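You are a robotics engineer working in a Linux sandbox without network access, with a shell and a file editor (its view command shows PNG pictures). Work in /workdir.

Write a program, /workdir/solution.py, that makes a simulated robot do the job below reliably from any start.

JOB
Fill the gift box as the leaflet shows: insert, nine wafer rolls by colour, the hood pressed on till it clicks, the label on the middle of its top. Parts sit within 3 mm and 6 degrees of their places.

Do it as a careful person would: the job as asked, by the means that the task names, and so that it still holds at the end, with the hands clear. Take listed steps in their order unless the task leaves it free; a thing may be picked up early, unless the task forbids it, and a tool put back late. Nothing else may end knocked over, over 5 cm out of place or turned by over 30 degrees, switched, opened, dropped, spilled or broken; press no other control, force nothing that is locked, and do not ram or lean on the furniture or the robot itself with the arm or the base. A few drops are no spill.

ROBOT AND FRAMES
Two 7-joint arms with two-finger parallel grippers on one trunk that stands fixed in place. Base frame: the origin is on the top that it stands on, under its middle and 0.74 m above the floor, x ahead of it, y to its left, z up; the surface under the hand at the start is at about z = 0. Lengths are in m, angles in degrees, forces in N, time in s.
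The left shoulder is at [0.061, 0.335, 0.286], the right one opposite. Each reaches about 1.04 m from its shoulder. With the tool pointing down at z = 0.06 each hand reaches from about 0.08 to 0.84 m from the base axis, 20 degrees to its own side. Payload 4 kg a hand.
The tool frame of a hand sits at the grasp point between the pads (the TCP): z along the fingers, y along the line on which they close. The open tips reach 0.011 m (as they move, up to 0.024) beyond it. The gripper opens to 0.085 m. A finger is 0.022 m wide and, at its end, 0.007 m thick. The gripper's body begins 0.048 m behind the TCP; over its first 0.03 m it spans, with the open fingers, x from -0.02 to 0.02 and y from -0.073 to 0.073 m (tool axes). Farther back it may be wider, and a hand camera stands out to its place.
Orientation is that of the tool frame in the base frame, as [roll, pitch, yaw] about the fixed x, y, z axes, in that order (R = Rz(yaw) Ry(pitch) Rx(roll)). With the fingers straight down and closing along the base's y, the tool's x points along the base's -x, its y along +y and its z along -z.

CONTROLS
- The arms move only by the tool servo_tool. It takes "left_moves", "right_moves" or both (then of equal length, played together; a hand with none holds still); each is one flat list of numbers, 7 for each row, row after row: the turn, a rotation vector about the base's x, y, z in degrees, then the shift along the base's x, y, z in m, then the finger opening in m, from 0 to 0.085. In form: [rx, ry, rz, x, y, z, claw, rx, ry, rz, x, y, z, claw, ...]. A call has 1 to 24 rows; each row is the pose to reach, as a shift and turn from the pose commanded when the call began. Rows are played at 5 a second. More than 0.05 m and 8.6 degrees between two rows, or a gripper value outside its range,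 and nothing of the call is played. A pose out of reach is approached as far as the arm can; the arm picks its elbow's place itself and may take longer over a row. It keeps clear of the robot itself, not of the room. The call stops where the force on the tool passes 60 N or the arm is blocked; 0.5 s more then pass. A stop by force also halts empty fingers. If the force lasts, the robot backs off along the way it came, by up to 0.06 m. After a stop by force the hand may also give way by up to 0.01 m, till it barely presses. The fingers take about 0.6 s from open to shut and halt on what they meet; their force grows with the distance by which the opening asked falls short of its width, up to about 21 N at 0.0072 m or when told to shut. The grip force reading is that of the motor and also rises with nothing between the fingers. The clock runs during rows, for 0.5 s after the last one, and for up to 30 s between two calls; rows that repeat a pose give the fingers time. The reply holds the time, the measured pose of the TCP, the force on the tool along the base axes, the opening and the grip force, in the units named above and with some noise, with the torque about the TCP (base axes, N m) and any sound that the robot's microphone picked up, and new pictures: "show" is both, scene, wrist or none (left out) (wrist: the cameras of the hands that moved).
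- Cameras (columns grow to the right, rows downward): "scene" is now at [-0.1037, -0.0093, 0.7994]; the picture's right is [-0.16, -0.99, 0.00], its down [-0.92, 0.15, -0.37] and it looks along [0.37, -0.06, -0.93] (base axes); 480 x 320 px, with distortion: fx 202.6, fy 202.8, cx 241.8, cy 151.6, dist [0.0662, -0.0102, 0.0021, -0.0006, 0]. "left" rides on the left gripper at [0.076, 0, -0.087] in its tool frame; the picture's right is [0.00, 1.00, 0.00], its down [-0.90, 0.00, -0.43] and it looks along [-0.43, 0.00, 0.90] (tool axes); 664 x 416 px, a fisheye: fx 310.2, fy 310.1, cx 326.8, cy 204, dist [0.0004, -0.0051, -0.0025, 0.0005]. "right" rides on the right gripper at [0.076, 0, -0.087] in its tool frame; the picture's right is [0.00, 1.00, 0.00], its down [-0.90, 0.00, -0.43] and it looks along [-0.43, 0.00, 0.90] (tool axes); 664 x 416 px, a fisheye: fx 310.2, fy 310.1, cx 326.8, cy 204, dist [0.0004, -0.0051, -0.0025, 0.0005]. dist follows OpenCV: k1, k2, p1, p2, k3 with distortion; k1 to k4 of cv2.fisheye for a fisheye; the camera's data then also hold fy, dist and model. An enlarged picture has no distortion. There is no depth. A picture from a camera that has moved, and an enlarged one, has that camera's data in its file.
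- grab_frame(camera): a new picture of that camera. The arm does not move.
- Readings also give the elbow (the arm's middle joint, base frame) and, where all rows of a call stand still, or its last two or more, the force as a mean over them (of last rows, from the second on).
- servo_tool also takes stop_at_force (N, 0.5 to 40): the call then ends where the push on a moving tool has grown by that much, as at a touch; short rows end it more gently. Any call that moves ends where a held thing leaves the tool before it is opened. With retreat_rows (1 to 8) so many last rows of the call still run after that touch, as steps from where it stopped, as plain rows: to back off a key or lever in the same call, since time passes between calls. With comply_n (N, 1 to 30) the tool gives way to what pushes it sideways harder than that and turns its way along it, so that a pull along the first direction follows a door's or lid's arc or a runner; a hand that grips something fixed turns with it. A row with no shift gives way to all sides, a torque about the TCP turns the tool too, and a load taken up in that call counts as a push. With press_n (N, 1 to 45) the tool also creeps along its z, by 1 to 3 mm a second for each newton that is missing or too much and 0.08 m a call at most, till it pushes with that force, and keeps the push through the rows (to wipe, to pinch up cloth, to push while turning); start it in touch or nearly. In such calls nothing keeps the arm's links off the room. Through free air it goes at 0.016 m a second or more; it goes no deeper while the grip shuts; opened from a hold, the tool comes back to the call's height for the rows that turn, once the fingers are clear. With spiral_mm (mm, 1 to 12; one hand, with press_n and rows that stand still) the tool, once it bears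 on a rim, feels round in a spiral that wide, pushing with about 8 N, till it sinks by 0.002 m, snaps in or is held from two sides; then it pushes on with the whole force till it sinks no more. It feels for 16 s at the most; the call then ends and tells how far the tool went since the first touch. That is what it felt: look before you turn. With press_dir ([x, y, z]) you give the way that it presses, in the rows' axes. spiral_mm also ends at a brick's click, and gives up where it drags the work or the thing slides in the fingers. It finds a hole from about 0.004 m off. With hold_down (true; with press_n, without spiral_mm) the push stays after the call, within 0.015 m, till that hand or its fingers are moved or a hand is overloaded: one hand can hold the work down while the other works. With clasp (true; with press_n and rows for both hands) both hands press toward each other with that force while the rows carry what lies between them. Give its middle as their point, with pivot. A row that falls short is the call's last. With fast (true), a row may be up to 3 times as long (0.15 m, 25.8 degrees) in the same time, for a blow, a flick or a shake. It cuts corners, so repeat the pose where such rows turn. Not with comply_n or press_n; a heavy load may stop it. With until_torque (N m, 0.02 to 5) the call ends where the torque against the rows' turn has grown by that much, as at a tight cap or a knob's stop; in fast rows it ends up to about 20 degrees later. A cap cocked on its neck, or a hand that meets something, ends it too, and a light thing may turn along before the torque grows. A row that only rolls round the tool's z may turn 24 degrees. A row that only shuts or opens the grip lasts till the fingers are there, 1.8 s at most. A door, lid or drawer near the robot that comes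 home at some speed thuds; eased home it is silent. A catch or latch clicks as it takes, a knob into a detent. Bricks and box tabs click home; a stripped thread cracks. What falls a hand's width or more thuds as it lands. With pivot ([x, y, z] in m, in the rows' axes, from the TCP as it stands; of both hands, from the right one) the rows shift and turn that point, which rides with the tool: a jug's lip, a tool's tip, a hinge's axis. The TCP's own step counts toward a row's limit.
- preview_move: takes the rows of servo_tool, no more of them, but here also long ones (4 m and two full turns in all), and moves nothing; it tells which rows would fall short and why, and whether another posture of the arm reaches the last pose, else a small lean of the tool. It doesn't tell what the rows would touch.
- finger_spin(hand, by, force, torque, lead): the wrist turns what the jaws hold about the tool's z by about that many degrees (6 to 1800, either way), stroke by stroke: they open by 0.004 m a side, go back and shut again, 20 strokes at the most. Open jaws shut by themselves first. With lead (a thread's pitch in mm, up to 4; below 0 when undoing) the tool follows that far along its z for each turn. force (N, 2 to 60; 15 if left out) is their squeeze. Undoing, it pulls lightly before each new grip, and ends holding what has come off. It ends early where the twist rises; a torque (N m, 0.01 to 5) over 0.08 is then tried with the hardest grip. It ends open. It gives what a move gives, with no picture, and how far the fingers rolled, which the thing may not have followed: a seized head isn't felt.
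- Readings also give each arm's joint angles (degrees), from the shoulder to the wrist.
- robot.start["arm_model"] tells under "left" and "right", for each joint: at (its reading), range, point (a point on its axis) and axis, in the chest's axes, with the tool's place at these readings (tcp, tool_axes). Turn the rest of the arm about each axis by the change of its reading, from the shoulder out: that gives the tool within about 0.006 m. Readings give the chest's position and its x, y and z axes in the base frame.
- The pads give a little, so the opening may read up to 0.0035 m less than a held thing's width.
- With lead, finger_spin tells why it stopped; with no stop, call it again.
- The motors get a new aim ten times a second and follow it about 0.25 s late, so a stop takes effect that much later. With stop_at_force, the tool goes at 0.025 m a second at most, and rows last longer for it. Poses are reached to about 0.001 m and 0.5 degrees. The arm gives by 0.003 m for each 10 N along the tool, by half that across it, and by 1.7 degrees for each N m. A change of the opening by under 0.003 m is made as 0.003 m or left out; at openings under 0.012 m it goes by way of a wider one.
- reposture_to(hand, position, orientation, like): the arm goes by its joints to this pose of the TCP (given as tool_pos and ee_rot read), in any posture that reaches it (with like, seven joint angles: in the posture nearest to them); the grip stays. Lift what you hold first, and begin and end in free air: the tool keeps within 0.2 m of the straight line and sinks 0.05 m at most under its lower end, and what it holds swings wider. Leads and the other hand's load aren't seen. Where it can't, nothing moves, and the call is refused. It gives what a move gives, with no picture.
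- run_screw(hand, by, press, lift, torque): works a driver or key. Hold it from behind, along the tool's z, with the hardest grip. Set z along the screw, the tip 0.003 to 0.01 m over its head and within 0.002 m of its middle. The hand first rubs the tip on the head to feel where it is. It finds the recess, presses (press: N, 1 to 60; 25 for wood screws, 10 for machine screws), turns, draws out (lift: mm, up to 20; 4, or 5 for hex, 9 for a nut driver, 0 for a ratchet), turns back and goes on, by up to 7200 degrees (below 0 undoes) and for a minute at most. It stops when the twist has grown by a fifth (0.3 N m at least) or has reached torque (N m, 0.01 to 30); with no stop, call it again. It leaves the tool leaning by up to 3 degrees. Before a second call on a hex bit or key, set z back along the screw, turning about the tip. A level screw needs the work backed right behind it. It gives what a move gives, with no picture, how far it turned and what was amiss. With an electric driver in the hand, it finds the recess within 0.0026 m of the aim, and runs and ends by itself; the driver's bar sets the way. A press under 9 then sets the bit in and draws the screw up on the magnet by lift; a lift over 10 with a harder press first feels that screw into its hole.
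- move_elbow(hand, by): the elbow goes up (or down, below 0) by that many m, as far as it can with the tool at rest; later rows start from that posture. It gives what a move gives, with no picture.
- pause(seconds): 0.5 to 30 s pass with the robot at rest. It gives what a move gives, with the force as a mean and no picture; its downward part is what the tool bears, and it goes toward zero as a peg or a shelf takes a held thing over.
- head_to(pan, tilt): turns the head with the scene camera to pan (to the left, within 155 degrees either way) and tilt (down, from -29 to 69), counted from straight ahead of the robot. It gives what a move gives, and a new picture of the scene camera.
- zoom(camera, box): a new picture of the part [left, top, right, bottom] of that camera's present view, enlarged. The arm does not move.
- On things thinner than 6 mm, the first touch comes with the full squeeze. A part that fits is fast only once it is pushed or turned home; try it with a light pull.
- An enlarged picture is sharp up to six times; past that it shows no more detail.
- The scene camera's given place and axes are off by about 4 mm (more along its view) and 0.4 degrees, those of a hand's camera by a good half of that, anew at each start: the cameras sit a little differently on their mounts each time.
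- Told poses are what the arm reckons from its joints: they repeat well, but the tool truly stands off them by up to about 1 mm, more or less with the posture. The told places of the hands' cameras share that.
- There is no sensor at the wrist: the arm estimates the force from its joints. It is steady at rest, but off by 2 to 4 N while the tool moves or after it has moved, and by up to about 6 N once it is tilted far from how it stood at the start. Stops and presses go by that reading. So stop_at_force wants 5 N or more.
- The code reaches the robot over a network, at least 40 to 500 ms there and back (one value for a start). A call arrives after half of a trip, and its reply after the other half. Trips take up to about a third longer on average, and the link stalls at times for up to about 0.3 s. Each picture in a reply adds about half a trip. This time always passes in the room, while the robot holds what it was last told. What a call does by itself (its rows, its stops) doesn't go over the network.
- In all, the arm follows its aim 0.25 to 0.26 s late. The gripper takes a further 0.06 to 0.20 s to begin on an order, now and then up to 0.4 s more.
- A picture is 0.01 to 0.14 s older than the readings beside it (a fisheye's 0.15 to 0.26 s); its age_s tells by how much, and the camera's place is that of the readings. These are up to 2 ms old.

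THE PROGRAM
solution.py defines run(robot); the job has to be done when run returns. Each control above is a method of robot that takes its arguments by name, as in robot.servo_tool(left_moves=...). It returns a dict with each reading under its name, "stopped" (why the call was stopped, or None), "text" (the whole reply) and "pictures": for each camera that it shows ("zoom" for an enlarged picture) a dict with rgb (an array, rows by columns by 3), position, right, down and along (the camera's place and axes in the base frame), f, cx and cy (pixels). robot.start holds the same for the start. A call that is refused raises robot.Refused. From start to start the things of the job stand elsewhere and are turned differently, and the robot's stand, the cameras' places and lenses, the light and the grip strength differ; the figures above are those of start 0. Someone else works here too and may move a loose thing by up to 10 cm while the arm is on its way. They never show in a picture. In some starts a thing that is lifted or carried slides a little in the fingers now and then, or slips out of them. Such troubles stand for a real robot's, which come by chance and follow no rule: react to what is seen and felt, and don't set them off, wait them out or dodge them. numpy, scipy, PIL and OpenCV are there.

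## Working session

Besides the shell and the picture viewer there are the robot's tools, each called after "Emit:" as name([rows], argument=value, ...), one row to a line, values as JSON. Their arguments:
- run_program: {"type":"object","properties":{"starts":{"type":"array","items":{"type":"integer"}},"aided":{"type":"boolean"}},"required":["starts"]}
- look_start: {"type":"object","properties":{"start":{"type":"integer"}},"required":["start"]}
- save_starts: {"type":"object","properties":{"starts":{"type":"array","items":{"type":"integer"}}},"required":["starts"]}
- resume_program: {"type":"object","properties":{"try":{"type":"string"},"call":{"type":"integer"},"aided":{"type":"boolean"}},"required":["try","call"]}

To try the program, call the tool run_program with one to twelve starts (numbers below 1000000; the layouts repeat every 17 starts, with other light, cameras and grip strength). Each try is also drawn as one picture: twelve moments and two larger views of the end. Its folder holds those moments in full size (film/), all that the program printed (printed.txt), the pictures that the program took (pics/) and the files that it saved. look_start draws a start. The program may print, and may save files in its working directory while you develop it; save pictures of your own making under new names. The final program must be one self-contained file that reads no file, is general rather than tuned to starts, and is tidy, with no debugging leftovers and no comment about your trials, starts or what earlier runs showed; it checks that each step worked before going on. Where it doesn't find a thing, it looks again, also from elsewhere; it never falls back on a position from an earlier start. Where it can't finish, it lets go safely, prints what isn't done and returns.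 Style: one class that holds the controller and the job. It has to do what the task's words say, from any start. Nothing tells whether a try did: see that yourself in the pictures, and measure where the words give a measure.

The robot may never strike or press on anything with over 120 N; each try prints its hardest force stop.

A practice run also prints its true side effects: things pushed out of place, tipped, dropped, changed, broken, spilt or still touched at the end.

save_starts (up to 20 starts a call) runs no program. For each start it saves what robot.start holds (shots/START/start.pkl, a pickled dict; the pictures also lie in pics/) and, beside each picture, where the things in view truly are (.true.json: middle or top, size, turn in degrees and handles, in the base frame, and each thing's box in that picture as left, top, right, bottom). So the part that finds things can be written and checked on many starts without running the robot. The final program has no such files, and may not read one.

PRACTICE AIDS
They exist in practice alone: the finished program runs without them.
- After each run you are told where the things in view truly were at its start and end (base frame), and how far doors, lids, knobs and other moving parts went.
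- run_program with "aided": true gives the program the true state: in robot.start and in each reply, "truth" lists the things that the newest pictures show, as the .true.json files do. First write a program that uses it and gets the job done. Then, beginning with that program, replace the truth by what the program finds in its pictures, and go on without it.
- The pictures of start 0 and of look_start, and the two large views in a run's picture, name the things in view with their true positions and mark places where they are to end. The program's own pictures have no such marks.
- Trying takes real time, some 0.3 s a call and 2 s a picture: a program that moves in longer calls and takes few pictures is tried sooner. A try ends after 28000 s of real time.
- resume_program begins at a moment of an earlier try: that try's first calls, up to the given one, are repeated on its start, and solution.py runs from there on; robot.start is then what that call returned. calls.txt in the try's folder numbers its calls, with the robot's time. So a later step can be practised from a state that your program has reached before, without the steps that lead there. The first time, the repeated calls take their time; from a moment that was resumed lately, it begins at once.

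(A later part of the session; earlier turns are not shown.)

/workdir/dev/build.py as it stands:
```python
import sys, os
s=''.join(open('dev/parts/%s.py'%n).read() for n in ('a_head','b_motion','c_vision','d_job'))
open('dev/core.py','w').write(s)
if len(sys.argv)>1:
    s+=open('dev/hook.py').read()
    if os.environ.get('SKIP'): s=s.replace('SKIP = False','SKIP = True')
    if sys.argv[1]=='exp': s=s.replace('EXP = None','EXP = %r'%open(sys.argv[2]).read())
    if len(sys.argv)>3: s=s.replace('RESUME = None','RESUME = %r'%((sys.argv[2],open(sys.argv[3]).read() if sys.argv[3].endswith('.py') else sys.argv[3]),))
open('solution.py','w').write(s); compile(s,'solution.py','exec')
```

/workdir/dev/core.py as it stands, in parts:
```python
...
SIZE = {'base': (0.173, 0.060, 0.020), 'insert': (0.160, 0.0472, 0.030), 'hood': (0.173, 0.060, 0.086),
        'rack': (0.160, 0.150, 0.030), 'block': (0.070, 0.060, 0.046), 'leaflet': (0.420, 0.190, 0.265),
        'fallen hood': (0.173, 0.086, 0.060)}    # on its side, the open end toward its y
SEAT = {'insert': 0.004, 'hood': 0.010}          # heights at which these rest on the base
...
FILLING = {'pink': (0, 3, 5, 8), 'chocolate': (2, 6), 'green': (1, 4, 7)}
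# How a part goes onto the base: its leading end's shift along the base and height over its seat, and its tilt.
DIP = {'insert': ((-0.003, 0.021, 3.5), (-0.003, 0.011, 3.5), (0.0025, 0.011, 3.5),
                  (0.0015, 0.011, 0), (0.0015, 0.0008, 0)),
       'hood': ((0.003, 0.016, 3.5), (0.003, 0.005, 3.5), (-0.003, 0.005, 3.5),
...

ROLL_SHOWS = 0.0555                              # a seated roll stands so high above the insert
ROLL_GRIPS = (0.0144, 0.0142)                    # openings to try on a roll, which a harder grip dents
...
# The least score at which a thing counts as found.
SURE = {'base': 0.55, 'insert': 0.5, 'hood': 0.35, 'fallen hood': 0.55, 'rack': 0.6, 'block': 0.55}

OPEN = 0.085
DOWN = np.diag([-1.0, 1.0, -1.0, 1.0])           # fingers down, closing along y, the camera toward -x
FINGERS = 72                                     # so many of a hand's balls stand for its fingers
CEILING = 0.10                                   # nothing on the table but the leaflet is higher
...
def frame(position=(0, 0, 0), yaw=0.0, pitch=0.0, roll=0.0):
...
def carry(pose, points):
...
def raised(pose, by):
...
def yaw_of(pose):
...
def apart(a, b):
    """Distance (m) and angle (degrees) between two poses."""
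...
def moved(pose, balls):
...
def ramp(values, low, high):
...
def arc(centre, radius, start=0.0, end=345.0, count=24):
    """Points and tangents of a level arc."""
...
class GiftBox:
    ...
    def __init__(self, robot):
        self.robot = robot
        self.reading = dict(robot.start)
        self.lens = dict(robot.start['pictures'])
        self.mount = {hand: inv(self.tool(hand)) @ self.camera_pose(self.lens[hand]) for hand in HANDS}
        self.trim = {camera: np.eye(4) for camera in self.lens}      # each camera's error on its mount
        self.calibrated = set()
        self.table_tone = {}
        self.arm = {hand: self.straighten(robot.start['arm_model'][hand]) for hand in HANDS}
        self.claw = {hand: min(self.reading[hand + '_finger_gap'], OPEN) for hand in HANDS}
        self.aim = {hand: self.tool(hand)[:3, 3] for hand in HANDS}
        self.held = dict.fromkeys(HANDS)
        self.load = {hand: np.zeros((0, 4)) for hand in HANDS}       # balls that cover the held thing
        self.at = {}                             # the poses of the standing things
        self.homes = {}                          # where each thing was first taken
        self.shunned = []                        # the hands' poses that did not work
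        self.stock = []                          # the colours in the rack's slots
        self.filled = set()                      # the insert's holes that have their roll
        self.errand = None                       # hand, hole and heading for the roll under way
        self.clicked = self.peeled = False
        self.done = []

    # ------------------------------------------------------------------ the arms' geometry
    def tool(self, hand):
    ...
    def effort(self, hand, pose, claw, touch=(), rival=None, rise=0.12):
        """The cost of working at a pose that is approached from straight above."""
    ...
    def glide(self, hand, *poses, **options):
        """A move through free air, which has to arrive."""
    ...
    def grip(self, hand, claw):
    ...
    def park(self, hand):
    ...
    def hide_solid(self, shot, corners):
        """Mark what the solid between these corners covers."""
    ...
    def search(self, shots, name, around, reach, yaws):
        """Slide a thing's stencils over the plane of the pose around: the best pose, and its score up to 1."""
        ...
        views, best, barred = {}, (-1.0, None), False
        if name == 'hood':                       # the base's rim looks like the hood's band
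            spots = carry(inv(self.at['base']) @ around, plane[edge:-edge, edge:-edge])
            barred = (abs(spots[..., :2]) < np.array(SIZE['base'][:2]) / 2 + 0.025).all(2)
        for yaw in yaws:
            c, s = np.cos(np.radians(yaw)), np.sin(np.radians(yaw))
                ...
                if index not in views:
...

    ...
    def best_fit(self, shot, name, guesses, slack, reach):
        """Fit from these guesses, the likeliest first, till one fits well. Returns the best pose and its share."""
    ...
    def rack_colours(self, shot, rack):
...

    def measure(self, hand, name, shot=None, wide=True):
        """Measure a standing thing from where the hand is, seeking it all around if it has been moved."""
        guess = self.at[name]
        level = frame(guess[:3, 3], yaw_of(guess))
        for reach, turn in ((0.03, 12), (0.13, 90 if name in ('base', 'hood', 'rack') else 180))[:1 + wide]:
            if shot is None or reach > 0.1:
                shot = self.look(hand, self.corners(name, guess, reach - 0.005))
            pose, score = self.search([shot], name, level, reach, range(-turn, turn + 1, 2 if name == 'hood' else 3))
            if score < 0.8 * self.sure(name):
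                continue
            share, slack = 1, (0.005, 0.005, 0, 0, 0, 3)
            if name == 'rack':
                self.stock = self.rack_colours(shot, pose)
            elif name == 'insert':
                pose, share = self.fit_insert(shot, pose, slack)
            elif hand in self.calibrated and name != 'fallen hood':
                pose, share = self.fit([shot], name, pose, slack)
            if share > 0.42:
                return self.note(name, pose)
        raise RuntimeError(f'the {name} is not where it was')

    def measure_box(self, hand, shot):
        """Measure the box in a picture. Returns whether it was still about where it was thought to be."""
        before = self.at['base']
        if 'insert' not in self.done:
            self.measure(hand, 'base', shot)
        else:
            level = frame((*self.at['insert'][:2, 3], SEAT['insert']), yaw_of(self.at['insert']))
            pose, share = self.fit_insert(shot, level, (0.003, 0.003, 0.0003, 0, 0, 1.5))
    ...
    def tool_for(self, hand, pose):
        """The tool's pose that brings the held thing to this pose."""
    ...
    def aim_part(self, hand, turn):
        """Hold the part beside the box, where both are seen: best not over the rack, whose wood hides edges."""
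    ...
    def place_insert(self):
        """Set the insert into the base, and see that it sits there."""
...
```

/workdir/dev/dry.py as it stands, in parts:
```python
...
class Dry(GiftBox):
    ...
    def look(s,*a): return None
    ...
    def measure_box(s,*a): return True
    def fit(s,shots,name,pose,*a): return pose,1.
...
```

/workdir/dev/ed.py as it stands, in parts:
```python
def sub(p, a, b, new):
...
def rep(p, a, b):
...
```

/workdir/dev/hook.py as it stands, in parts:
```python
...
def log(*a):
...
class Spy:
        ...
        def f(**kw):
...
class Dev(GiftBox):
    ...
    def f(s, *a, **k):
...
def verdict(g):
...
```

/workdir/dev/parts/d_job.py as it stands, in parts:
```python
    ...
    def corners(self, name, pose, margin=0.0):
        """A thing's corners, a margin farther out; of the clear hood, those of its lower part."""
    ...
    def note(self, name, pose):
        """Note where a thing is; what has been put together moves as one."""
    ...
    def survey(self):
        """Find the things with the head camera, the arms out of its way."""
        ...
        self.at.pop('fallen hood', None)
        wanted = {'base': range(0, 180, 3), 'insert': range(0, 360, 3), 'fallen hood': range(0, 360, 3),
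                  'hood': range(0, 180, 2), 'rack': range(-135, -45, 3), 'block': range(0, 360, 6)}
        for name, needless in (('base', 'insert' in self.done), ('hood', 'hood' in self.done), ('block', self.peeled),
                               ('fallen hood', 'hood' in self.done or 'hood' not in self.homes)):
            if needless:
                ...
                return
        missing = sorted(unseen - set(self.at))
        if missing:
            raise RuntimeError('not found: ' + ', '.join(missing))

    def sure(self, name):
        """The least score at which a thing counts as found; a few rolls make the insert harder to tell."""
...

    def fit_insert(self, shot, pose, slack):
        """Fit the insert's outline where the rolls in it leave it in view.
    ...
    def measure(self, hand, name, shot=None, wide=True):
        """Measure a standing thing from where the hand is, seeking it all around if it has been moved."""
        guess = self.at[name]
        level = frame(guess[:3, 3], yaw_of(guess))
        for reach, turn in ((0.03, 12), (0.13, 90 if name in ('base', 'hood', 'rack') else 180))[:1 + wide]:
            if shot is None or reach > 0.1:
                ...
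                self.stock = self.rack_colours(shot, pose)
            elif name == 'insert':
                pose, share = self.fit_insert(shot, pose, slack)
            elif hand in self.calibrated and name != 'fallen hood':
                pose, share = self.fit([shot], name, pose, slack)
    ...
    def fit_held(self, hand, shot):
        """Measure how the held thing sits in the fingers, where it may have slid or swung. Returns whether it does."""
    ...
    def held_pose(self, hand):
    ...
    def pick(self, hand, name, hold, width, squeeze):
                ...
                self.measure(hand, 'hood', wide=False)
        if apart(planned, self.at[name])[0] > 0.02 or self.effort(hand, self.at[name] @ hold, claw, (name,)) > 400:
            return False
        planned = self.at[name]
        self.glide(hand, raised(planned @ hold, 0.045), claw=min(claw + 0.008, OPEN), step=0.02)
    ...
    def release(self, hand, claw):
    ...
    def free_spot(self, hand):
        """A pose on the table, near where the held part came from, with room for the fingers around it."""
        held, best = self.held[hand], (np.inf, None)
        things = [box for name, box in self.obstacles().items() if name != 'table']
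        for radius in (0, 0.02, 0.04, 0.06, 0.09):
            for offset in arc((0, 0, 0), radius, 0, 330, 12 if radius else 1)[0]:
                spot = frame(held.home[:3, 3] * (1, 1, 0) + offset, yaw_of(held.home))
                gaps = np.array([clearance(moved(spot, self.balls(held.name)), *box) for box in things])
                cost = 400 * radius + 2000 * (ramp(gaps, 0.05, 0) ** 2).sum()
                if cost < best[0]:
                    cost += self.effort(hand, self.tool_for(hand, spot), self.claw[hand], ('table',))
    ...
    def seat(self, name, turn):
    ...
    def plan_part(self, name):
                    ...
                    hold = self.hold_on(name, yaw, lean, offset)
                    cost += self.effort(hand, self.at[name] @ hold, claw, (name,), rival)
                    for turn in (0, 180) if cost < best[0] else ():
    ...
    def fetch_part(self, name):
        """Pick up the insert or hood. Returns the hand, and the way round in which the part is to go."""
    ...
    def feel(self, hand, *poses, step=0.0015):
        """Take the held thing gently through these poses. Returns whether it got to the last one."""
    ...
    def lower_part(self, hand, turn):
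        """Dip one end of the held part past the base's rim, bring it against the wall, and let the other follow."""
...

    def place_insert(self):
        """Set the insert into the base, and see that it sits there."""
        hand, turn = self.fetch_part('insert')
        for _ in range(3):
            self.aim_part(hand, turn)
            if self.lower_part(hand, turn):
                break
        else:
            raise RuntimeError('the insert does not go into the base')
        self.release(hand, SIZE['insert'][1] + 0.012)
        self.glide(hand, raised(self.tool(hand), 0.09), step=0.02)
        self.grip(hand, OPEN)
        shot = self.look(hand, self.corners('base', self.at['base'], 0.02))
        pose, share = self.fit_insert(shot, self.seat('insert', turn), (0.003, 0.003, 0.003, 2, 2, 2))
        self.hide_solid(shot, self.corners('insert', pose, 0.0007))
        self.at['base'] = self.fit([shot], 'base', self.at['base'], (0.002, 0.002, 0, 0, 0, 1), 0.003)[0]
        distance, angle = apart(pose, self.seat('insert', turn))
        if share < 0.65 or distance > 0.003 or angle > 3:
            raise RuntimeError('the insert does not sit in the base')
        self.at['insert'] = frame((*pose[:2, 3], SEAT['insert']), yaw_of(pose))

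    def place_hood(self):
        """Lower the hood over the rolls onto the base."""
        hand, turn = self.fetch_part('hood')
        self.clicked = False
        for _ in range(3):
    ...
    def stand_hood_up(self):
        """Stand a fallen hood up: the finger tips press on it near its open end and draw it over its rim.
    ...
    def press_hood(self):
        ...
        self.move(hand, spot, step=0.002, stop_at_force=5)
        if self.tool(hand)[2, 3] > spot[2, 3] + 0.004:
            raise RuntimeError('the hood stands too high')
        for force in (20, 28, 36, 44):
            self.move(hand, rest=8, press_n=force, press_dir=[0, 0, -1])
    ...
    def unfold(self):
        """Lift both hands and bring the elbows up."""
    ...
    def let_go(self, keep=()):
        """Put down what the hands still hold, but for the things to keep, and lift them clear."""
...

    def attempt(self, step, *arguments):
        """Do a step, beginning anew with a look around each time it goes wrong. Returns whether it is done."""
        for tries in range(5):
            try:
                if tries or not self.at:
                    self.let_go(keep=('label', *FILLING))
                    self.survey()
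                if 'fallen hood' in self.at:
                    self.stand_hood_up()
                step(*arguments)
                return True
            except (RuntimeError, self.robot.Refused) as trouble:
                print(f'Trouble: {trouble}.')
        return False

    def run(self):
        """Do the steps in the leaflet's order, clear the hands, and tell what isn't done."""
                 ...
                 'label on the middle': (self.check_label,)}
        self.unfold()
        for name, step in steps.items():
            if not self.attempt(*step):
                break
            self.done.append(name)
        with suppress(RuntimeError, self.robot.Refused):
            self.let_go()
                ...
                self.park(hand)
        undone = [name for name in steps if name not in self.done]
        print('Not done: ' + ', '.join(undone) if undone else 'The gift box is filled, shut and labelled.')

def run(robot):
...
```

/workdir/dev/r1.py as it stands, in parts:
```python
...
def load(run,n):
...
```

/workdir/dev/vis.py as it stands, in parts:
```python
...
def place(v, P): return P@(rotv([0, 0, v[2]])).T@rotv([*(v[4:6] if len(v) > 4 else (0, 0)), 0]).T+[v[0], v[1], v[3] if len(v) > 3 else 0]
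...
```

```bash
cd /workdir && cat > /tmp/h2.py <<'EOF'
import glob,pickle,re,os,sys,numpy as np
rows=[]
for r in sorted(glob.glob('runs/0[45][0-9]_start*'))+['runs/083_start2019']:
    if not os.path.exists(r+'/log.txt') or int(r[5:8])<42 or int(r[5:8]) in (43,44,45,46,47,49,53,54,55,56,57,58,59): continue
    L=open(r+'/log.txt').read()
    m=re.search(r'> place_insert.*?> aim_part[^\n]*\n(.*?)(> |$)',L,re.S)
    if not m: continue
    blk=m.group(1)
    fi=re.findall(r'z(\d+) fit insert ([\d.]+) \[([-\d.]+) ([-\d.]+) ([-\d.]+)\|([-\d.]+) ([-\d.]+) ([-\d.]+)\]',blk)
    fb=re.findall(r'z(\d+) fit base ([\d.]+) \[([-\d.]+) ([-\d.]+) ([-\d.]+)\|([-\d.]+) ([-\d.]+) ([-\d.]+)\]',blk)
    if not fi or not fb: continue
    n=fb[0][0]; fi=max([f for f in fi if f[0]==n],key=lambda f:float(f[1])); fb=fb[0]
    Z=pickle.load(open(r+'/z%03d.pkl'%int(n),'rb')); T={t['name']:t for t in Z['truth']}
    if 'holed insert' not in T or 'gift box base' not in T: continue
    a=np.radians(float(fi[7])); R=np.array([[np.cos(a),np.sin(a)],[-np.sin(a),np.cos(a)]])
    ei=R@(np.array(T['holed insert']['centre'][:2])*1000-np.array(fi[2:4],float)); eb=R@(np.array(T['gift box base']['centre'][:2])*1000-np.array(fb[2:4],float))
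    lean=Z['reading'][Z['camera']+'_ee_rot'][1]
    st=int(r.split('start')[1]); rows.append((round(lean),st%17,st,Z['camera'][0],*np.round(ei-eb,1),*np.round(ei,1),*np.round(eb,1)))
for row in sorted(rows):
    if abs(row[0])>10 or abs(row[4])>1.5 or abs(row[5])>1.2: print(*row)
A=np.array([r[4:6] for r in rows if abs(r[0])<=10]); print(len(A),A.mean(0),A.std(0))
EOF
python /tmp/h2.py
```

```text
-15 3 37 r -0.6 -0.3 -0.6 0.4 -0.0 0.7
-15 3 37 r -0.5 -1.1 -0.5 -0.4 -0.0 0.7
-15 3 37 r -0.3 -0.7 0.0 0.0 0.3 0.7
-15 3 54 r -2.0 -0.8 -0.6 -0.3 1.4 0.5
-15 3 54 r -1.8 -1.0 -0.4 -0.6 1.4 0.4
-15 5 56 r -1.1 -0.7 -0.3 -1.2 0.8 -0.5
-15 5 1008 r -1.0 0.8 0.1 0.7 1.1 -0.1
-15 7 41 r 1.3 0.5 -0.5 -0.0 -1.8 -0.5
-8 7 1044 r 1.8 0.2 1.9 -0.4 0.1 -0.5
0 0 34 r -2.0 -0.4 -2.0 -0.2 -0.0 0.1
0 0 51 r -1.5 -1.4 -1.9 -0.5 -0.4 0.8
0 14 65 r -0.0 1.9 -1.4 -1.3 -1.4 -3.2
0 15 49 r 1.6 1.7 -0.2 0.7 -1.8 -1.0
8 12 29 r 3.7 0.4 3.0 1.1 -0.7 0.7
8 12 1032 r 1.6 -1.0 1.6 -0.4 0.0 0.6
22 7 58 r -0.8 0.1 -0.7 0.2 0.1 0.0
38 13 30 l 2.3 -0.2 2.5 0.1 0.2 0.3
38 13 47 l 2.1 -0.8 3.0 -0.2 0.9 0.6
38 13 64 l 1.7 -0.5 1.8 -0.4 0.1 0.1
38 13 2019 l 3.3 -0.0 1.4 -0.0 -1.9 -0.0
44 [0.12272727 0.02727273] [1.11536045 0.69686429]
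```

```bash
cd /workdir && cat > /tmp/h3.py <<'EOF'
import glob,re,os,numpy as np
S=[];B=[]
for r in sorted(glob.glob('runs/0[45][0-9]_start*')):
    if int(r[5:8]) not in (42,48,50,51,52): continue
    L=open(r+'/log.txt').read()
    S+= [float(x) for x in re.findall(r'search base ([\d.]+)',L.split('> calibrate')[0]+L.split('> survey')[1].split('> calibrate')[0])][1:2]
    m=re.search(r'> place_insert(.*?)> place_rolls',L,re.S)
    if not m: continue
    ls=[l for l in m.group(1).splitlines() if ' fit ' in l][-2:]
    f=[re.findall(r'-?[\d.]+',l.split('fit')[1]) for l in ls]
    B.append([float(f[0][0]),float(f[0][3]),float(f[0][4]),float(f[0][5]),float(f[0][7]),float(f[0][8]),float(f[1][0]),float(f[1][7]),float(f[1][8])])
print('survey base',np.sort(S)[:12],np.median(S))
B=np.array(B); np.set_printoptions(precision=2,suppress=True,linewidth=200)
print('ins share z roll pitch dx dy | base share dx dy'); print(np.percentile(B,[0,5,50,95,100],axis=0))
EOF
python /tmp/h3.py; cat dev/dry.sh; ls dev/*.py | tr '\n' ' '
```

```text
survey base [0.83 0.86 0.87 0.87 0.87 0.87 0.88 0.88 0.88 0.88 0.89 0.89] 0.92
ins share z roll pitch dx dy | base share dx dy
[[ 0.68  4.   -0.3  -0.6  -1.9  -1.    0.91 -3.   -1.  ]
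 [ 0.82  4.19 -0.2  -0.4  -1.42 -0.6   1.   -1.46 -0.51]
 [ 1.    4.8   0.    0.    0.1   0.    1.    0.1   0.  ]
 [ 1.    5.51  0.31  0.41  2.44  0.71  1.    1.6   0.5 ]
 [ 1.    6.2   0.6   0.7   3.8   1.3   1.    3.    0.6 ]]
# dry.sh "args1" "args2": two rehearsal processes; prints only what is not plain OK
(timeout 3000 python dev/dry.py $1 > /tmp/a.txt 2>&1 & timeout 3000 python dev/dry.py $2 > /tmp/b.txt 2>&1; wait); cat /tmp/a.txt /tmp/b.txt | grep -vE "OK +[0-9]+s/" | sed 's/Trouble: //g' | cut -c1-260; echo "plain OK: $(cat /tmp/a.txt /tmp/b.txt | grep -cE 'OK +[0-9]+s/') of $(cat /tmp/a.txt /tmp/b.txt | wc -l)"
dev/b1.py dev/b2.py dev/b3.py dev/b5.py dev/b6.py dev/base.py dev/build.py dev/clean_053.py dev/clean_078.py dev/col.py dev/core.py dev/dry.py dev/dry2.py dev/e1.py dev/e10.py dev/e11.py dev/e12.py dev/e13.py dev/e14.py dev/e15.py dev/e16.py dev/e2.py dev/e20.py dev/e3.py dev/e4.py dev/e5.py dev/e6.py dev/e7.py dev/e8.py dev/e9.py dev/ed.py dev/f1.py dev/g1.py dev/g2.py dev/g3.py dev/gs.py dev/h1.py dev/h2.py dev/hook.py dev/l1.py dev/l2.py dev/lb.py dev/light.py dev/light2.py dev/mont.py dev/off.py dev/p1.py dev/p2.py dev/p3.py dev/p4.py dev/p5.py dev/p6.py dev/p7.py dev/p8.py dev/p9.py dev/pl.py dev/r1.py dev/r2.py dev/r3.py dev/r4.py dev/rp.py dev/sim.py dev/t1.py dev/t2.py dev/t3.py dev/t4.py dev/t5.py dev/v.py dev/vis.py dev/w.py 
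```

```bash
cd /workdir && cat > /tmp/ed2.py <<'EOF'
exec(open('dev/ed.py').read())
rep(H,"""DIP = {'insert': ((-0.003, 0.021, 3.5), (-0.003, 0.011, 3.5), (0.0025, 0.011, 3.5),
                  (0.0015, 0.011, 0), (0.0015, 0.0008, 0)),""","""DIP = {'insert': ((-0.006, 0.021, 3.5), (-0.006, 0.011, 3.5), (0.0035, 0.011, 3.5),
                  (0.0025, 0.011, 0), (0.0025, 0.0008, 0)),""")
rep(H,"""'rack': 0.6, 'block': 0.55}
""","""'rack': 0.6, 'block': 0.55}

# A thing isn't sought on another that looks like it: the base's rim like the hood's band, wood like the base.
LOOKALIKE = {'hood': 'base', 'base': 'rack'}
""")
rep(V,"""        if name == 'hood':                       # the base's rim looks like the hood's band
            spots = carry(inv(self.at['base']) @ around, plane[edge:-edge, edge:-edge])
            barred = (abs(spots[..., :2]) < np.array(SIZE['base'][:2]) / 2 + 0.025).all(2)
""","""        if LOOKALIKE.get(name) in self.at:
            spots = carry(inv(self.at[LOOKALIKE[name]]) @ around, plane[edge:-edge, edge:-edge])
            barred = (abs(spots[..., :2]) < np.array(SIZE[LOOKALIKE[name]][:2]) / 2 + 0.025).all(2)
""")
rep(M,"""        self.clicked = self.peeled = False
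""","""        self.clicked = self.peeled = False
        self.unsure = True                       # whether to look around before the next step
""")
rep(J,"""        wanted = {'base': range(0, 180, 3), 'insert': range(0, 360, 3), 'fallen hood': range(0, 360, 3),
                  'hood': range(0, 180, 2), 'rack': range(-135, -45, 3), 'block': range(0, 360, 6)}
""","""        wanted = {'rack': range(-135, -45, 3), 'base': range(0, 180, 3), 'insert': range(0, 360, 3),
                  'fallen hood': range(0, 360, 3), 'hood': range(0, 180, 2), 'block': range(0, 360, 6)}
""")
rep(J,"""        missing = sorted(unseen - set(self.at))
""","""        if 'hood' in unseen and 'hood' in self.homes:        # it may have dropped onto the base, where it doesn't show
            self.at.setdefault('hood', self.seat('hood', 0))
        missing = sorted(unseen - set(self.at))
""")
rep(J,"""    def sure(self, name):""",'''    def perched(self, name):
        """Whether a part lies on the base without having been put in its place."""
        return name in SEAT and name not in self.done and norm((self.at[name] - self.at['base'])[:2, 3]) < 0.045

    def around(self, name):
        """The things that the fingers may come close to as they take this one."""
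        return (name, 'base', 'insert', 'filling') if self.perched(name) else (name,)

    def sure(self, name):''')
rep(J,"""        guess = self.at[name]
        level = frame(guess[:3, 3], yaw_of(guess))
""","""        guess, perched = self.at[name], self.perched(name)
        level = frame((*guess[:2, 3], SEAT[name] + 0.006) if perched else guess[:3, 3], yaw_of(guess))
        if perched and name == 'hood':
            return self.note(name, level)
""")
rep(J,"""            elif name == 'insert':
                pose, share = self.fit_insert(shot, pose, slack)
""","""            elif perched:
                lies = [pose @ frame((0, 0, up), pitch=pitch) for up, pitch in ((-0.006, 0), (0, 6), (0, -6), (0.01, 0))]
                pose, share = self.best_fit(shot, name, lies, (0.005, 0.005, 0.005, 3, 3, 3), 0.005)
            elif name == 'insert':
                pose, share = self.fit_insert(shot, pose, slack)
""")
rep(J,"""        if apart(planned, self.at[name])[0] > 0.02 or self.effort(hand, self.at[name] @ hold, claw, (name,)) > 400:
            return False
""","""        effort = self.effort(hand, self.at[name] @ hold, claw, self.around(name))
        if apart(planned, self.at[name])[0] > 0.02 or effort > 400:
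            return False
""")
rep(J,"""self.effort(hand, self.at[name] @ hold, claw, (name,), rival)""","""self.effort(hand, self.at[name] @ hold, claw, self.around(name), rival)""")
rep(J,'''        """A pose on the table, near where the held part came from, with room for the fingers around it."""
        held, best = self.held[hand], (np.inf, None)
''','''        """A pose on the table, near where the held part first stood, with room for the fingers around it."""
        held, best = self.held[hand], (np.inf, None)
        home = self.homes[held.name]
''')
rep(J,"""            for offset in arc((0, 0, 0), radius, 0, 330, 12 if radius else 1)[0]:
                spot = frame(held.home[:3, 3] * (1, 1, 0) + offset, yaw_of(held.home))
""","""            for offset, turn in product(arc((0, 0, 0), radius, 0, 330, 12 if radius else 1)[0], (0, 180)):
                spot = frame(home[:3, 3] * (1, 1, 0) + offset, yaw_of(home) + turn)
""")
rep(J,"""                cost = 400 * radius + 2000 * (ramp(gaps, 0.05, 0) ** 2).sum()
""","""                cost = 400 * radius + 0.3 * turn + 2000 * (ramp(gaps, 0.05, 0) ** 2).sum()
""")
sub(J,"    def place_insert(self):","    def place_hood(self):",'''    def place_insert(self):
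        """Set the insert into the base, and see that it sits there."""
        hand, turn = self.fetch_part('insert')
        self.aim_part(hand, turn)
        self.lower_part(hand, turn)
        # Held lightly, the insert slides in the fingers where it meets the rim, which the arm doesn't feel.
        self.fit_held(hand, self.look(hand, self.corners('base', self.at['base'], 0.02)))
        if self.corners('insert', self.held_pose(hand))[::2, 2].max() > SIZE['base'][2] - 0.004:
            raise RuntimeError('the insert does not go into the base')
        self.at['insert'] = self.held_pose(hand)
        self.release(hand, SIZE['insert'][1] + 0.012)
        self.glide(hand, raised(self.tool(hand), 0.09), step=0.02)
        self.grip(hand, OPEN)
        shot = self.look(hand, self.corners('base', self.at['base'], 0.02))
        self.measure(hand, 'insert', shot)
        pose = self.at['insert']
        self.hide_solid(shot, self.corners('insert', pose, 0.0007))
        under = frame(pose[:3, 3] * (1, 1, 0), yaw_of(pose) - turn)
        base, share = self.fit([shot], 'base', under, (0.002, 0.002, 0, 0, 0, 1), 0.003)
        distance, angle = apart(pose, base @ frame((0, 0, SEAT['insert']), turn))
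        if share < 0.6 or distance > 0.005 or angle > 3:
            raise RuntimeError('the insert does not sit in the base')
        self.at.update(base=base, insert=raised(under @ frame(yaw=turn), SEAT['insert']))

''')
rep(J,"""        if self.tool(hand)[2, 3] > spot[2, 3] + 0.004:
            raise RuntimeError('the hood stands too high')
""","""        if self.tool(hand)[2, 3] > spot[2, 3] + 0.003 and not self.clicked:
            self.done.remove('hood')
            raise RuntimeError('the hood stands too high')
""")
sub(J,"    def attempt(self, step, *arguments):","    def run(self):",'''    def attempt(self, step, *arguments):
        """Do a step, beginning with a look around if the last one went wrong. Returns whether it is done."""
        try:
            if self.unsure:
                self.let_go(keep=('label', *FILLING))
                self.survey()
            if 'fallen hood' in self.at:
                self.stand_hood_up()
            step(*arguments)
            self.unsure = False
        except (RuntimeError, self.robot.Refused) as trouble:
            print(f'Trouble: {trouble}.')
            self.unsure = True
        return not self.unsure

''')
rep(J,"""        self.unfold()
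        for name, step in steps.items():
            if not self.attempt(*step):
                break
            self.done.append(name)
""","""        undone, failed = list(steps), []
        self.unfold()
        while undone and failed.count(undone[0]) < 5:
            (self.done if self.attempt(*steps[undone[0]]) else failed).append(undone[0])
            undone = [name for name in steps if name not in self.done]
""")
rep(J,"""        undone = [name for name in steps if name not in self.done]
        print('Not done""","""        print('Not done""")
EOF
python /tmp/ed2.py && cat dev/ed.py && grep -n "def place_hood" -A16 dev/parts/d_job.py | head -20; cat dev/dry.py | head -120
```

```text
def sub(p, a, b, new):
    s=open(p).read(); i=s.index(a); j=s.index(b,i) if b else len(s)
    open(p,'w').write(s[:i]+new+s[j:])
def rep(p, a, b):
    s=open(p).read(); assert s.count(a)==1,(a,s.count(a)); open(p,'w').write(s.replace(a,b))
V='dev/parts/c_vision.py'; J='dev/parts/d_job.py'; M='dev/parts/b_motion.py'; H='dev/parts/a_head.py'; K='dev/hook.py'
382:    def place_hood(self):
383-        """Lower the hood over the rolls onto the base."""
384-        hand, turn = self.fetch_part('hood')
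385-        self.clicked = False
386-        for _ in range(3):
387-            self.aim_part(hand, turn)
388-            if self.feel(hand, raised(self.seat('hood', turn), 0.032), step=0.005) \
389-                    and self.see_part(hand) and self.lower_part(hand, turn):
390-                break
391-        else:
392-            raise RuntimeError('the hood does not go over the base')
393-        self.release(hand, SIZE['hood'][1] + 0.014)
394-        # The hood may nudge the insert within the base, so its middle is taken between theirs.
395-        hood = self.seat('hood', turn)
396-        self.at['hood'] = shifted(hood, (self.at['insert'] - hood)[:3, 3] * (0.5, 0.5, 0))
397-
398-    def stand_hood_up(self):
"""kinematic rehearsal of the whole job with perfect sight:  dry.py layouts... [J=jitter seed] """
exec(open('dev/sim.py').read())
import os
class Dry(GiftBox):
    def call(s, control, **k):
        if control=='reposture_to':
            h=k['hand']; s.t+=abs(s.joints(h)-k['like']).max()/20+1; setq(s,h,np.array(k['like'])); s.true[h]=s.tool(h)
        elif control=='servo_tool':
            h='left' if 'left_moves' in k else 'right'; rows=np.reshape(k[h+'_moves'],(-1,7)); start=s.tool(h); s.t+=.2*len(rows)+.7
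            for r in rows:
                p=twist([0,0,0,*np.radians(r[:3])])@start; p[:3,3]=start[:3,3]+r[3:6]
                if k.get('stop_at_force',0)>15: s.clicked=True; continue
                qs=s.inverse(h,p)
                if not qs: s.notes.add('noIK %s %s'%(h,s.where())); continue
                q=min(qs,key=lambda q:abs(q-s.joints(h)).sum())
                if abs(q-s.joints(h)).max()>60: s.notes.add('jump %s %s'%(h,s.where()))
                setq(s,h,q); s.reading[h+'_tool_pos']=list(p[:3,3]); s.reading[h+'_ee_rot']=list(Rotation.from_matrix(p[:3,:3]).as_euler('xyz',degrees=True))
                names=list(s.obstacles())+['rival']; gp=s.gaps(h,q,r[6],('table','base','insert','hood','block','stock','filling','rack'))
                if gp.min()<-.001:
                    key='%s %s %s'%(h[0],names[gp.argmin()],s.where()); s.hits[key]=min(s.hits.get(key,0),round(gp.min()*1000))
            s.reading[h+'_finger_gap']=rows[-1][6]
        return dict(stopped=None,text='',pictures={'scene':None})
    def where(s):
        f=sys._getframe(); out=[]
        while f: out.append(f.f_code.co_name); f=f.f_back
        return [n for n in out if n not in('where','call','move','glide','grip','go','rise','feel')][0]
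    def unfold(s): parked(s); s.aim={h:s.tool(h)[:3,3] for h in HANDS}
    def look(s,*a): return None
    def hide(s,*a): pass
    hide_solid=hide
    def survey(s):
        for h in HANDS: s.park(h)
        if not s.at: s.at=dict(s.world); s.stock=['pink','pink','green','pink','chocolate','green','pink','chocolate','green']
    def measure(s,*a,**k): pass
    def measure_box(s,*a): return True
    def fit(s,shots,name,pose,*a): return pose,1.
    def fit_insert(s,shot,pose,*a): return pose,1.
    def fit_held(s,*a): return True
    def holds(s,h): return bool(s.held[h])
    def roll_slide(s,*a): return 0
    def see_roll_top(s,h,c,place,r): return frame(place)
    def smooth_label(s,h): s.load[h]=np.zeros((0,4)); GiftBox.smooth_label(s,h)
    def find_label(s,h,guess,*a): return guess,None
def jitter(g,W,seed):
    """someone moves one loose thing by up to 10 cm to a free place"""
    rng=np.random.default_rng(seed); name=rng.choice(['insert','hood','base','block'] if 'N' not in os.environ else [os.environ['N']]); g.at=dict(W)
    for _ in range(500):
        a=rng.uniform(0,6.28); d=rng.uniform(.04,.1); p=frame(W[name][:3,3]+(d*np.cos(a),d*np.sin(a),0),yaw_of(W[name])+rng.uniform(-15,15))
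        b=moved(p,g.balls(name))
        if p[0,3]>.14 and min(clearance(b,*box) for n,box in g.obstacles().items() if n not in(name,'table'))>.015: W[name]=p; break
    g.at={}; return '%s %s'%(name,np.round(W[name][:2,3]*1000))
if __name__=='__main__':
  import io, contextlib
  for a in sys.argv[1:]:
    i,_,seed=a.partition(':'); i=int(i); g0=layout(i); g=Dry(g0.robot); g.world=g0.at; g.t=0; g.notes=set(); g.hits={}; g.true={}; t=time.time()
    tag=jitter(g,g.world,int(seed)*17+i) if seed else ''
    out=io.StringIO()
    with contextlib.redirect_stdout(out): g.run()
    L=out.getvalue().splitlines(); print(a,tag,'OK' if 'filled' in L[-1] else 'FAIL '+L[-1][10:30],sorted(set(L[:-1])) or '',g.notes or '',g.hits or '','%ds/%ds'%(g.t,time.time()-t),flush=True)
```

```bash
cd /workdir && cat > /tmp/ed3.py <<'EOF'
exec(open('dev/ed.py').read())
sub(J,"    def measure(self, hand, name, shot=None, wide=True):","    def measure_box(",'''    def measure(self, hand, name, shot=None, wide=True):
        """Measure a standing thing from where the hand is, seeking it all around if it has been moved."""
        guess, perched = self.at[name], self.perched(name)
        if perched and name == 'hood':
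            return
        lies = [frame((*guess[:2, 3], height), yaw_of(guess), tilt)
                for height, tilt in (INSERT_LIES if perched else [(guess[2, 3], 0)])]
        for reach, turn in ((0.03, 12), (0.13, 90 if name in ('base', 'hood', 'rack') else 180))[:1 + wide]:
            if shot is None or reach > 0.1:
                shot = self.look(hand, self.corners(name, guess, reach - 0.005))
            yaws = range(-turn, turn + 1, 2 if name == 'hood' else 3)
            poses, scores = zip(*[self.search([shot], name, lie, reach, yaws) for lie in lies])
            if max(scores) < 0.8 * self.sure(name):
                continue
            pose, share, slack = poses[0], 1, (0.005, 0.005, 0, 0, 0, 3)
            if name == 'rack':
                self.stock = self.rack_colours(shot, pose)
            elif perched:
                pose, share = self.best_fit(shot, name, poses, (0.005, 0.005, 0.004, 3, 3, 3), 0.004)
            elif name == 'insert':
                pose, share = self.fit_insert(shot, pose, slack)
            elif hand in self.calibrated and name != 'fallen hood':
                pose, share = self.fit([shot], name, pose, slack)
            if share > 0.42:
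                return self.note(name, pose)
        raise RuntimeError(f'the {name} is not where it was')

''')
rep(H,"""ROLL_SHOWS = 0.0555""","""# Height and tilt of the insert on the base: seated, with one end or the other on the rim, or all on it.
INSERT_LIES = ((0.004, 0), (0.012, 6), (0.012, -6), (0.020, 0))

ROLL_SHOWS = 0.0555""")
rep('dev/dry.py',"if k.get('stop_at_force',0)>15: s.clicked=True; continue","if k.get('press_n',0)>15: s.clicked=True; continue")
EOF
python /tmp/ed3.py
cat > dev/e17.py <<'EOF'
# insert: normal placing (K even) or a deliberately wrong release, then the general loop; hood perched on purpose once
import sys
MODE=K//1000%10
_lp=Dev.lower_part; count={'insert':0,'hood':0}
def lp(s,hand,turn):
    name=s.held[hand].name; count[name]+=1
    if count[name]>1 or MODE==2: return _lp(s,hand,turn)
    off={'insert':[(0.007,0),(-0.007,0),(0,0.005),(0.02,0.004)][K%4],'hood':[(0.004,0),(-0.004,0),(0,0.003),(-0.004,0)][K%4]}[name]
    goal=s.seat(name,turn)@frame((*off,0.019 if name=='insert' else 0.012))
    s.glide(hand,s.tool_for(hand,raised(goal,0.005)),step=0.01); s.feel(hand,goal)
    if name=='hood': return True
    s.release(hand,0.06); s.glide(hand, raised(s.tool(hand), 0.09), step=0.02)
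    raise RuntimeError('dropped on purpose')
Dev.lower_part=lp
class Stop(Exception): pass
def pl(s): raise Stop
Dev.place_label=pl
Dev.place_rolls=lambda s,c: None
try: g.run()
except Stop: pass
g.park('left'); g.park('right')
verdict(g)
EOF
python dev/build.py exp dev/e17.py
```

```text
(no output)
```

Emit:
run_program(starts=[2019,3005,3006,3007,3008], aided=true)

```text
start 2019: the program ran to its end; ended at 295 s after 119 calls; force stops 0; side effects: none; picture: runs/084_start2019/film.png
truly, at the start (base frame, m): gift box base middle [0.197, 0.014, 0.01], turned 137.0 degrees; holed insert middle [0.162, 0.322, 0.015], turned 79.0 degrees; pink wafer roll middle [0.165, -0.118, 0.048], turned -90.0 degrees; pink wafer roll middle [0.165, -0.17, 0.048], turned -90.0 degrees; pink wafer roll middle [0.165, -0.222, 0.048], turned -90.0 degrees; pink wafer roll middle [0.215, -0.118, 0.048], turned -90.0 degrees; chocolate wafer roll middle [0.215, -0.17, 0.048], turned -90.0 degrees; chocolate wafer roll middle [0.215, -0.222, 0.048], turned -90.0 degrees; green wafer roll middle [0.265, -0.118, 0.048], turned -90.0 degrees; green wafer roll middle [0.265, -0.17, 0.048], turned -90.0 degrees; green wafer roll middle [0.265, -0.222, 0.048], turned -90.0 degrees; gift label middle [0.342, 0.103, 0.046], turned -81.0 degrees; clear hood middle [0.281, 0.342, 0.043], turned 102.0 degrees; leaflet middle [0.528, 0.087, 0.133], turned -88.0 degrees; label block middle [0.367, 0.107, 0.023], turned -81.0 degrees; roll rack middle [0.215, -0.17, 0.015], turned -90.0 degrees
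truly, at the end (base frame, m): gift box base middle [0.2, 0.011, 0.01], turned 137.0 degrees; holed insert middle [0.201, 0.011, 0.019], turned -43.0 degrees; pink wafer roll middle [0.165, -0.118, 0.048], turned -90.0 degrees; pink wafer roll middle [0.165, -0.17, 0.048], turned -90.0 degrees; pink wafer roll middle [0.165, -0.222, 0.048], turned -90.0 degrees; pink wafer roll middle [0.215, -0.118, 0.048], turned -90.0 degrees; chocolate wafer roll middle [0.215, -0.17, 0.048], turned -90.0 degrees; chocolate wafer roll middle [0.215, -0.222, 0.048], turned -90.0 degrees; green wafer roll middle [0.265, -0.118, 0.048], turned -90.0 degrees; green wafer roll middle [0.265, -0.17, 0.048], turned -90.0 degrees; green wafer roll middle [0.265, -0.222, 0.048], turned -90.0 degrees; gift label middle [0.342, 0.103, 0.046], turned -81.0 degrees; clear hood middle [0.2, 0.011, 0.053], turned -43.0 degrees; tea towel middle [0.174, 0.62, 0.023], its own corners [[0.236, 0.721, 0.034], [0.122, 0.703, 0.001], [0.167, 0.572, 0.058], [0.27, 0.556, 0.005]], 26% lying open; roll rack middle [0.215, -0.17, 0.015], turned -90.0 degrees

start 3005: the program ran to its end; ended at 470 s after 248 calls; force stops 0; side effects: none; picture: runs/084_start3005/film.png
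truly, at the start (base frame, m): gift box base middle [0.197, 0.014, 0.01], turned 137.0 degrees; holed insert middle [0.162, 0.322, 0.015], turned 79.0 degrees; pink wafer roll middle [0.165, -0.118, 0.048], turned -90.0 degrees; pink wafer roll middle [0.165, -0.17, 0.048], turned -90.0 degrees; pink wafer roll middle [0.165, -0.222, 0.048], turned -90.0 degrees; pink wafer roll middle [0.215, -0.118, 0.048], turned -90.0 degrees; chocolate wafer roll middle [0.215, -0.17, 0.048], turned -90.0 degrees; chocolate wafer roll middle [0.215, -0.222, 0.048], turned -90.0 degrees; green wafer roll middle [0.265, -0.118, 0.048], turned -90.0 degrees; green wafer roll middle [0.265, -0.17, 0.048], turned -90.0 degrees; green wafer roll middle [0.265, -0.222, 0.048], turned -90.0 degrees; gift label middle [0.342, 0.103, 0.046], turned -81.0 degrees; clear hood middle [0.281, 0.342, 0.043], turned 102.0 degrees; leaflet middle [0.528, 0.086, 0.133], turned -88.0 degrees; label block middle [0.368, 0.107, 0.023], turned -81.0 degrees; roll rack middle [0.215, -0.17, 0.015], turned -90.0 degrees
truly, at the end (base frame, m): gift box base middle [0.198, 0.012, 0.01], turned 137.0 degrees; holed insert middle [0.198, 0.013, 0.019], turned -43.0 degrees; pink wafer roll middle [0.165, -0.118, 0.048], turned -90.0 degrees; pink wafer roll middle [0.165, -0.17, 0.048], turned -90.0 degrees; pink wafer roll middle [0.165, -0.222, 0.048], turned -90.0 degrees; pink wafer roll middle [0.215, -0.118, 0.048], turned -90.0 degrees; chocolate wafer roll middle [0.215, -0.17, 0.048], turned -90.0 degrees; chocolate wafer roll middle [0.215, -0.222, 0.048], turned -90.0 degrees; green wafer roll middle [0.265, -0.118, 0.048], turned -90.0 degrees; green wafer roll middle [0.265, -0.17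, 0.048], turned -90.0 degrees; green wafer roll middle [0.265, -0.222, 0.048], turned -90.0 degrees; gift label middle [0.342, 0.103, 0.046], turned -81.0 degrees; clear hood middle [0.199, 0.012, 0.054], turned -42.0 degrees; tea towel middle [0.174, 0.619, 0.023], its own corners [[0.237, 0.721, 0.034], [0.122, 0.703, 0.001], [0.167, 0.572, 0.058], [0.271, 0.556, 0.005]], 26% lying open; roll rack middle [0.215, -0.17, 0.015], turned -90.0 degrees
Trouble: dropped on purpose.
Trouble: the hood stands too high.
Trouble: the hood is not where it was.
Trouble: the hood is not where it was.
Trouble: the hood is not where it was.
Trouble: the hood is not where it was.
Trouble: the hood is not where it was.
Not done: hood, pressing the hood, label, pressing the label, label on the middle

start 3006: the program ran to its end; ended at 313 s after 141 calls; force stops 0; side effects: none; picture: runs/084_start3006/film.png
truly, at the start (base frame, m): gift box base middle [0.32, 0.041, 0.01], turned -10.0 degrees; holed insert middle [0.243, 0.205, 0.015], turned -96.0 degrees; pink wafer roll middle [0.261, -0.17, 0.048], turned -89.0 degrees; pink wafer roll middle [0.262, -0.222, 0.048], turned -89.0 degrees; pink wafer roll middle [0.262, -0.274, 0.048], turned -89.0 degrees; pink wafer roll middle [0.311, -0.169, 0.048], turned -89.0 degrees; chocolate wafer roll middle [0.312, -0.221, 0.048], turned -89.0 degrees; chocolate wafer roll middle [0.312, -0.273, 0.048], turned -89.0 degrees; green wafer roll middle [0.361, -0.169, 0.048], turned -89.0 degrees; green wafer roll middle [0.362, -0.221, 0.048], turned -89.0 degrees; green wafer roll middle [0.362, -0.273, 0.048], turned -89.0 degrees; gift label middle [0.433, 0.047, 0.046], turned -91.0 degrees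; clear hood middle [0.356, 0.249, 0.043], turned -93.0 degrees; label block middle [0.459, 0.046, 0.023], turned -91.0 degrees; leaflet middle [0.608, -0.006, 0.133], turned -91.0 degrees; roll rack middle [0.312, -0.221, 0.015], turned -89.0 degrees
truly, at the end (base frame, m): gift box base middle [0.315, 0.044, 0.01], turned -9.0 degrees; holed insert middle [0.315, 0.044, 0.019], turned 171.0 degrees; pink wafer roll middle [0.261, -0.17, 0.048], turned -89.0 degrees; pink wafer roll middle [0.262, -0.222, 0.048], turned -89.0 degrees; pink wafer roll middle [0.262, -0.274, 0.048], turned -89.0 degrees; pink wafer roll middle [0.311, -0.169, 0.048], turned -89.0 degrees; chocolate wafer roll middle [0.312, -0.221, 0.048], turned -89.0 degrees; chocolate wafer roll middle [0.312, -0.273, 0.048], turned -89.0 degrees; green wafer roll middle [0.361, -0.169, 0.048], turned -89.0 degrees; green wafer roll middle [0.362, -0.221, 0.048], turned -89.0 degrees; green wafer roll middle [0.362, -0.273, 0.048], turned -89.0 degrees; gift label middle [0.433, 0.047, 0.046], turned -91.0 degrees; clear hood middle [0.315, 0.044, 0.053], turned 171.0 degrees; tea towel middle [0.274, 0.569, 0.023], its own corners [[0.337, 0.671, 0.034], [0.222, 0.653, 0.001], [0.267, 0.522, 0.058], [0.371, 0.506, 0.005]], 26% lying open; roll rack middle [0.312, -0.221, 0.015], turned -89.0 degrees
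Trouble: dropped on purpose.

start 3007: the program ran to its end; ended at 432 s after 268 calls; force stops 0; side effects: none; picture: runs/084_start3007/film.png
truly, at the start (base frame, m): gift box base middle [0.237, 0.052, 0.01], turned 152.0 degrees; holed insert middle [0.188, 0.314, 0.015], turned 65.0 degrees; pink wafer roll middle [0.215, -0.118, 0.048], turned -90.0 degrees; pink wafer roll middle [0.215, -0.17, 0.048], turned -90.0 degrees; pink wafer roll middle [0.215, -0.222, 0.048], turned -90.0 degrees; pink wafer roll middle [0.265, -0.118, 0.048], turned -90.0 degrees; chocolate wafer roll middle [0.265, -0.17, 0.048], turned -90.0 degrees; chocolate wafer roll middle [0.265, -0.222, 0.048], turned -90.0 degrees; green wafer roll middle [0.315, -0.118, 0.048], turned -90.0 degrees; green wafer roll middle [0.315, -0.17, 0.048], turned -90.0 degrees; green wafer roll middle [0.315, -0.222, 0.048], turned -90.0 degrees; gift label middle [0.375, 0.086, 0.046], turned -91.0 degrees; clear hood middle [0.33, 0.282, 0.043], turned -93.0 degrees; label block middle [0.401, 0.086, 0.023], turned -91.0 degrees; leaflet middle [0.572, -0.021, 0.133], turned -86.0 degrees; roll rack middle [0.265, -0.17, 0.015], turned -90.0 degrees
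truly, at the end (base frame, m): gift box base middle [0.235, 0.053, 0.01], turned 152.0 degrees; holed insert middle [0.234, 0.053, 0.019], turned 152.0 degrees; pink wafer roll middle [0.215, -0.118, 0.048], turned -90.0 degrees; pink wafer roll middle [0.215, -0.17, 0.048], turned -90.0 degrees; pink wafer roll middle [0.215, -0.222, 0.048], turned -90.0 degrees; pink wafer roll middle [0.265, -0.118, 0.048], turned -90.0 degrees; chocolate wafer roll middle [0.265, -0.17, 0.048], turned -90.0 degrees; chocolate wafer roll middle [0.265, -0.222, 0.048], turned -90.0 degrees; green wafer roll middle [0.315, -0.118, 0.048], turned -90.0 degrees; green wafer roll middle [0.315, -0.17, 0.048], turned -90.0 degrees; green wafer roll middle [0.315, -0.222, 0.048], turned -90.0 degrees; gift label middle [0.375, 0.086, 0.046], turned -91.0 degrees; clear hood middle [0.235, 0.052, 0.054], turned 152.0 degrees; tea towel middle [0.224, 0.62, 0.023], its own corners [[0.286, 0.721, 0.034], [0.172, 0.703, 0.001], [0.217, 0.572, 0.058], [0.32, 0.556, 0.005]], 26% lying open; roll rack middle [0.265, -0.17, 0.015], turned -90.0 degrees
Trouble: the right hand did not get through: stopped in row 3 (right hand): the held thing left the tool; the commanded pose is now the measured one.
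Trouble: dropped on purpose.
Trouble: the hood stands too high.
Trouble: the right hand did not get through: stopped in row 2 (right hand): the force on the tool changed by as much as was asked; the commanded pose now lies on the row's line, as far along as the tool got.
Trouble: the hood is not where it was.
Trouble: the hood is not where it was.
Trouble: the hood is not where it was.
Trouble: the hood is not where it was.
Not done: hood, pressing the hood, label, pressing the label, label on the middle

start 3008: the program ran to its end; ended at 470 s after 271 calls; force stops 0; side effects: none; picture: runs/084_start3008/film.png
truly, at the start (base frame, m): gift box base middle [0.287, -0.141, 0.01], turned -175.0 degrees; holed insert middle [0.267, 0.055, 0.015], turned 150.0 degrees; pink wafer roll middle [0.265, -0.268, 0.048], turned -90.0 degrees; pink wafer roll middle [0.265, -0.32, 0.048], turned -90.0 degrees; pink wafer roll middle [0.265, -0.372, 0.048], turned -90.0 degrees; pink wafer roll middle [0.315, -0.268, 0.048], turned -90.0 degrees; chocolate wafer roll middle [0.315, -0.32, 0.048], turned -90.0 degrees; chocolate wafer roll middle [0.315, -0.372, 0.048], turned -90.0 degrees; green wafer roll middle [0.365, -0.268, 0.048], turned -90.0 degrees; green wafer roll middle [0.365, -0.32, 0.048], turned -90.0 degrees; green wafer roll middle [0.365, -0.372, 0.048], turned -90.0 degrees; gift label middle [0.405, 0.019, 0.046], turned -123.0 degrees; clear hood middle [0.362, 0.189, 0.043], turned 171.0 degrees; leaflet middle [0.643, -0.189, 0.133], turned -90.0 degrees; label block middle [0.427, 0.005, 0.023], turned -123.0 degrees; roll rack middle [0.315, -0.32, 0.015], turned -90.0 degrees
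truly, at the end (base frame, m): gift box base middle [0.289, -0.142, 0.01], turned -175.0 degrees; holed insert middle [0.29, -0.142, 0.019], turned 5.0 degrees; pink wafer roll middle [0.265, -0.268, 0.048], turned -90.0 degrees; pink wafer roll middle [0.265, -0.32, 0.048], turned -90.0 degrees; pink wafer roll middle [0.265, -0.372, 0.048], turned -90.0 degrees; pink wafer roll middle [0.315, -0.268, 0.048], turned -90.0 degrees; chocolate wafer roll middle [0.315, -0.32, 0.048], turned -90.0 degrees; chocolate wafer roll middle [0.315, -0.372, 0.048], turned -90.0 degrees; green wafer roll middle [0.365, -0.268, 0.048], turned -90.0 degrees; green wafer roll middle [0.365, -0.32, 0.048], turned -90.0 degrees; green wafer roll middle [0.365, -0.372, 0.048], turned -90.0 degrees; gift label middle [0.405, 0.019, 0.046], turned -123.0 degrees; clear hood middle [0.29, -0.142, 0.054], turned -175.0 degrees; tea towel middle [0.274, 0.469, 0.023], its own corners [[0.337, 0.571, 0.034], [0.222, 0.553, 0.001], [0.267, 0.422, 0.058], [0.371, 0.406, 0.005]], 26% lying open; roll rack middle [0.315, -0.32, 0.015], turned -90.0 degrees; leaflet middle [0.643, -0.189, 0.133], turned -90.0 degrees
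Trouble: dropped on purpose.
Trouble: the hood stands too high.
Trouble: the fallen hood is not where it was.
Trouble: the fallen hood is not where it was.
Trouble: the fallen hood is not where it was.
Trouble: the fallen hood is not where it was.
Trouble: the fallen hood is not where it was.
Not done: hood, pressing the hood, label, pressing the label, label on the middle
```

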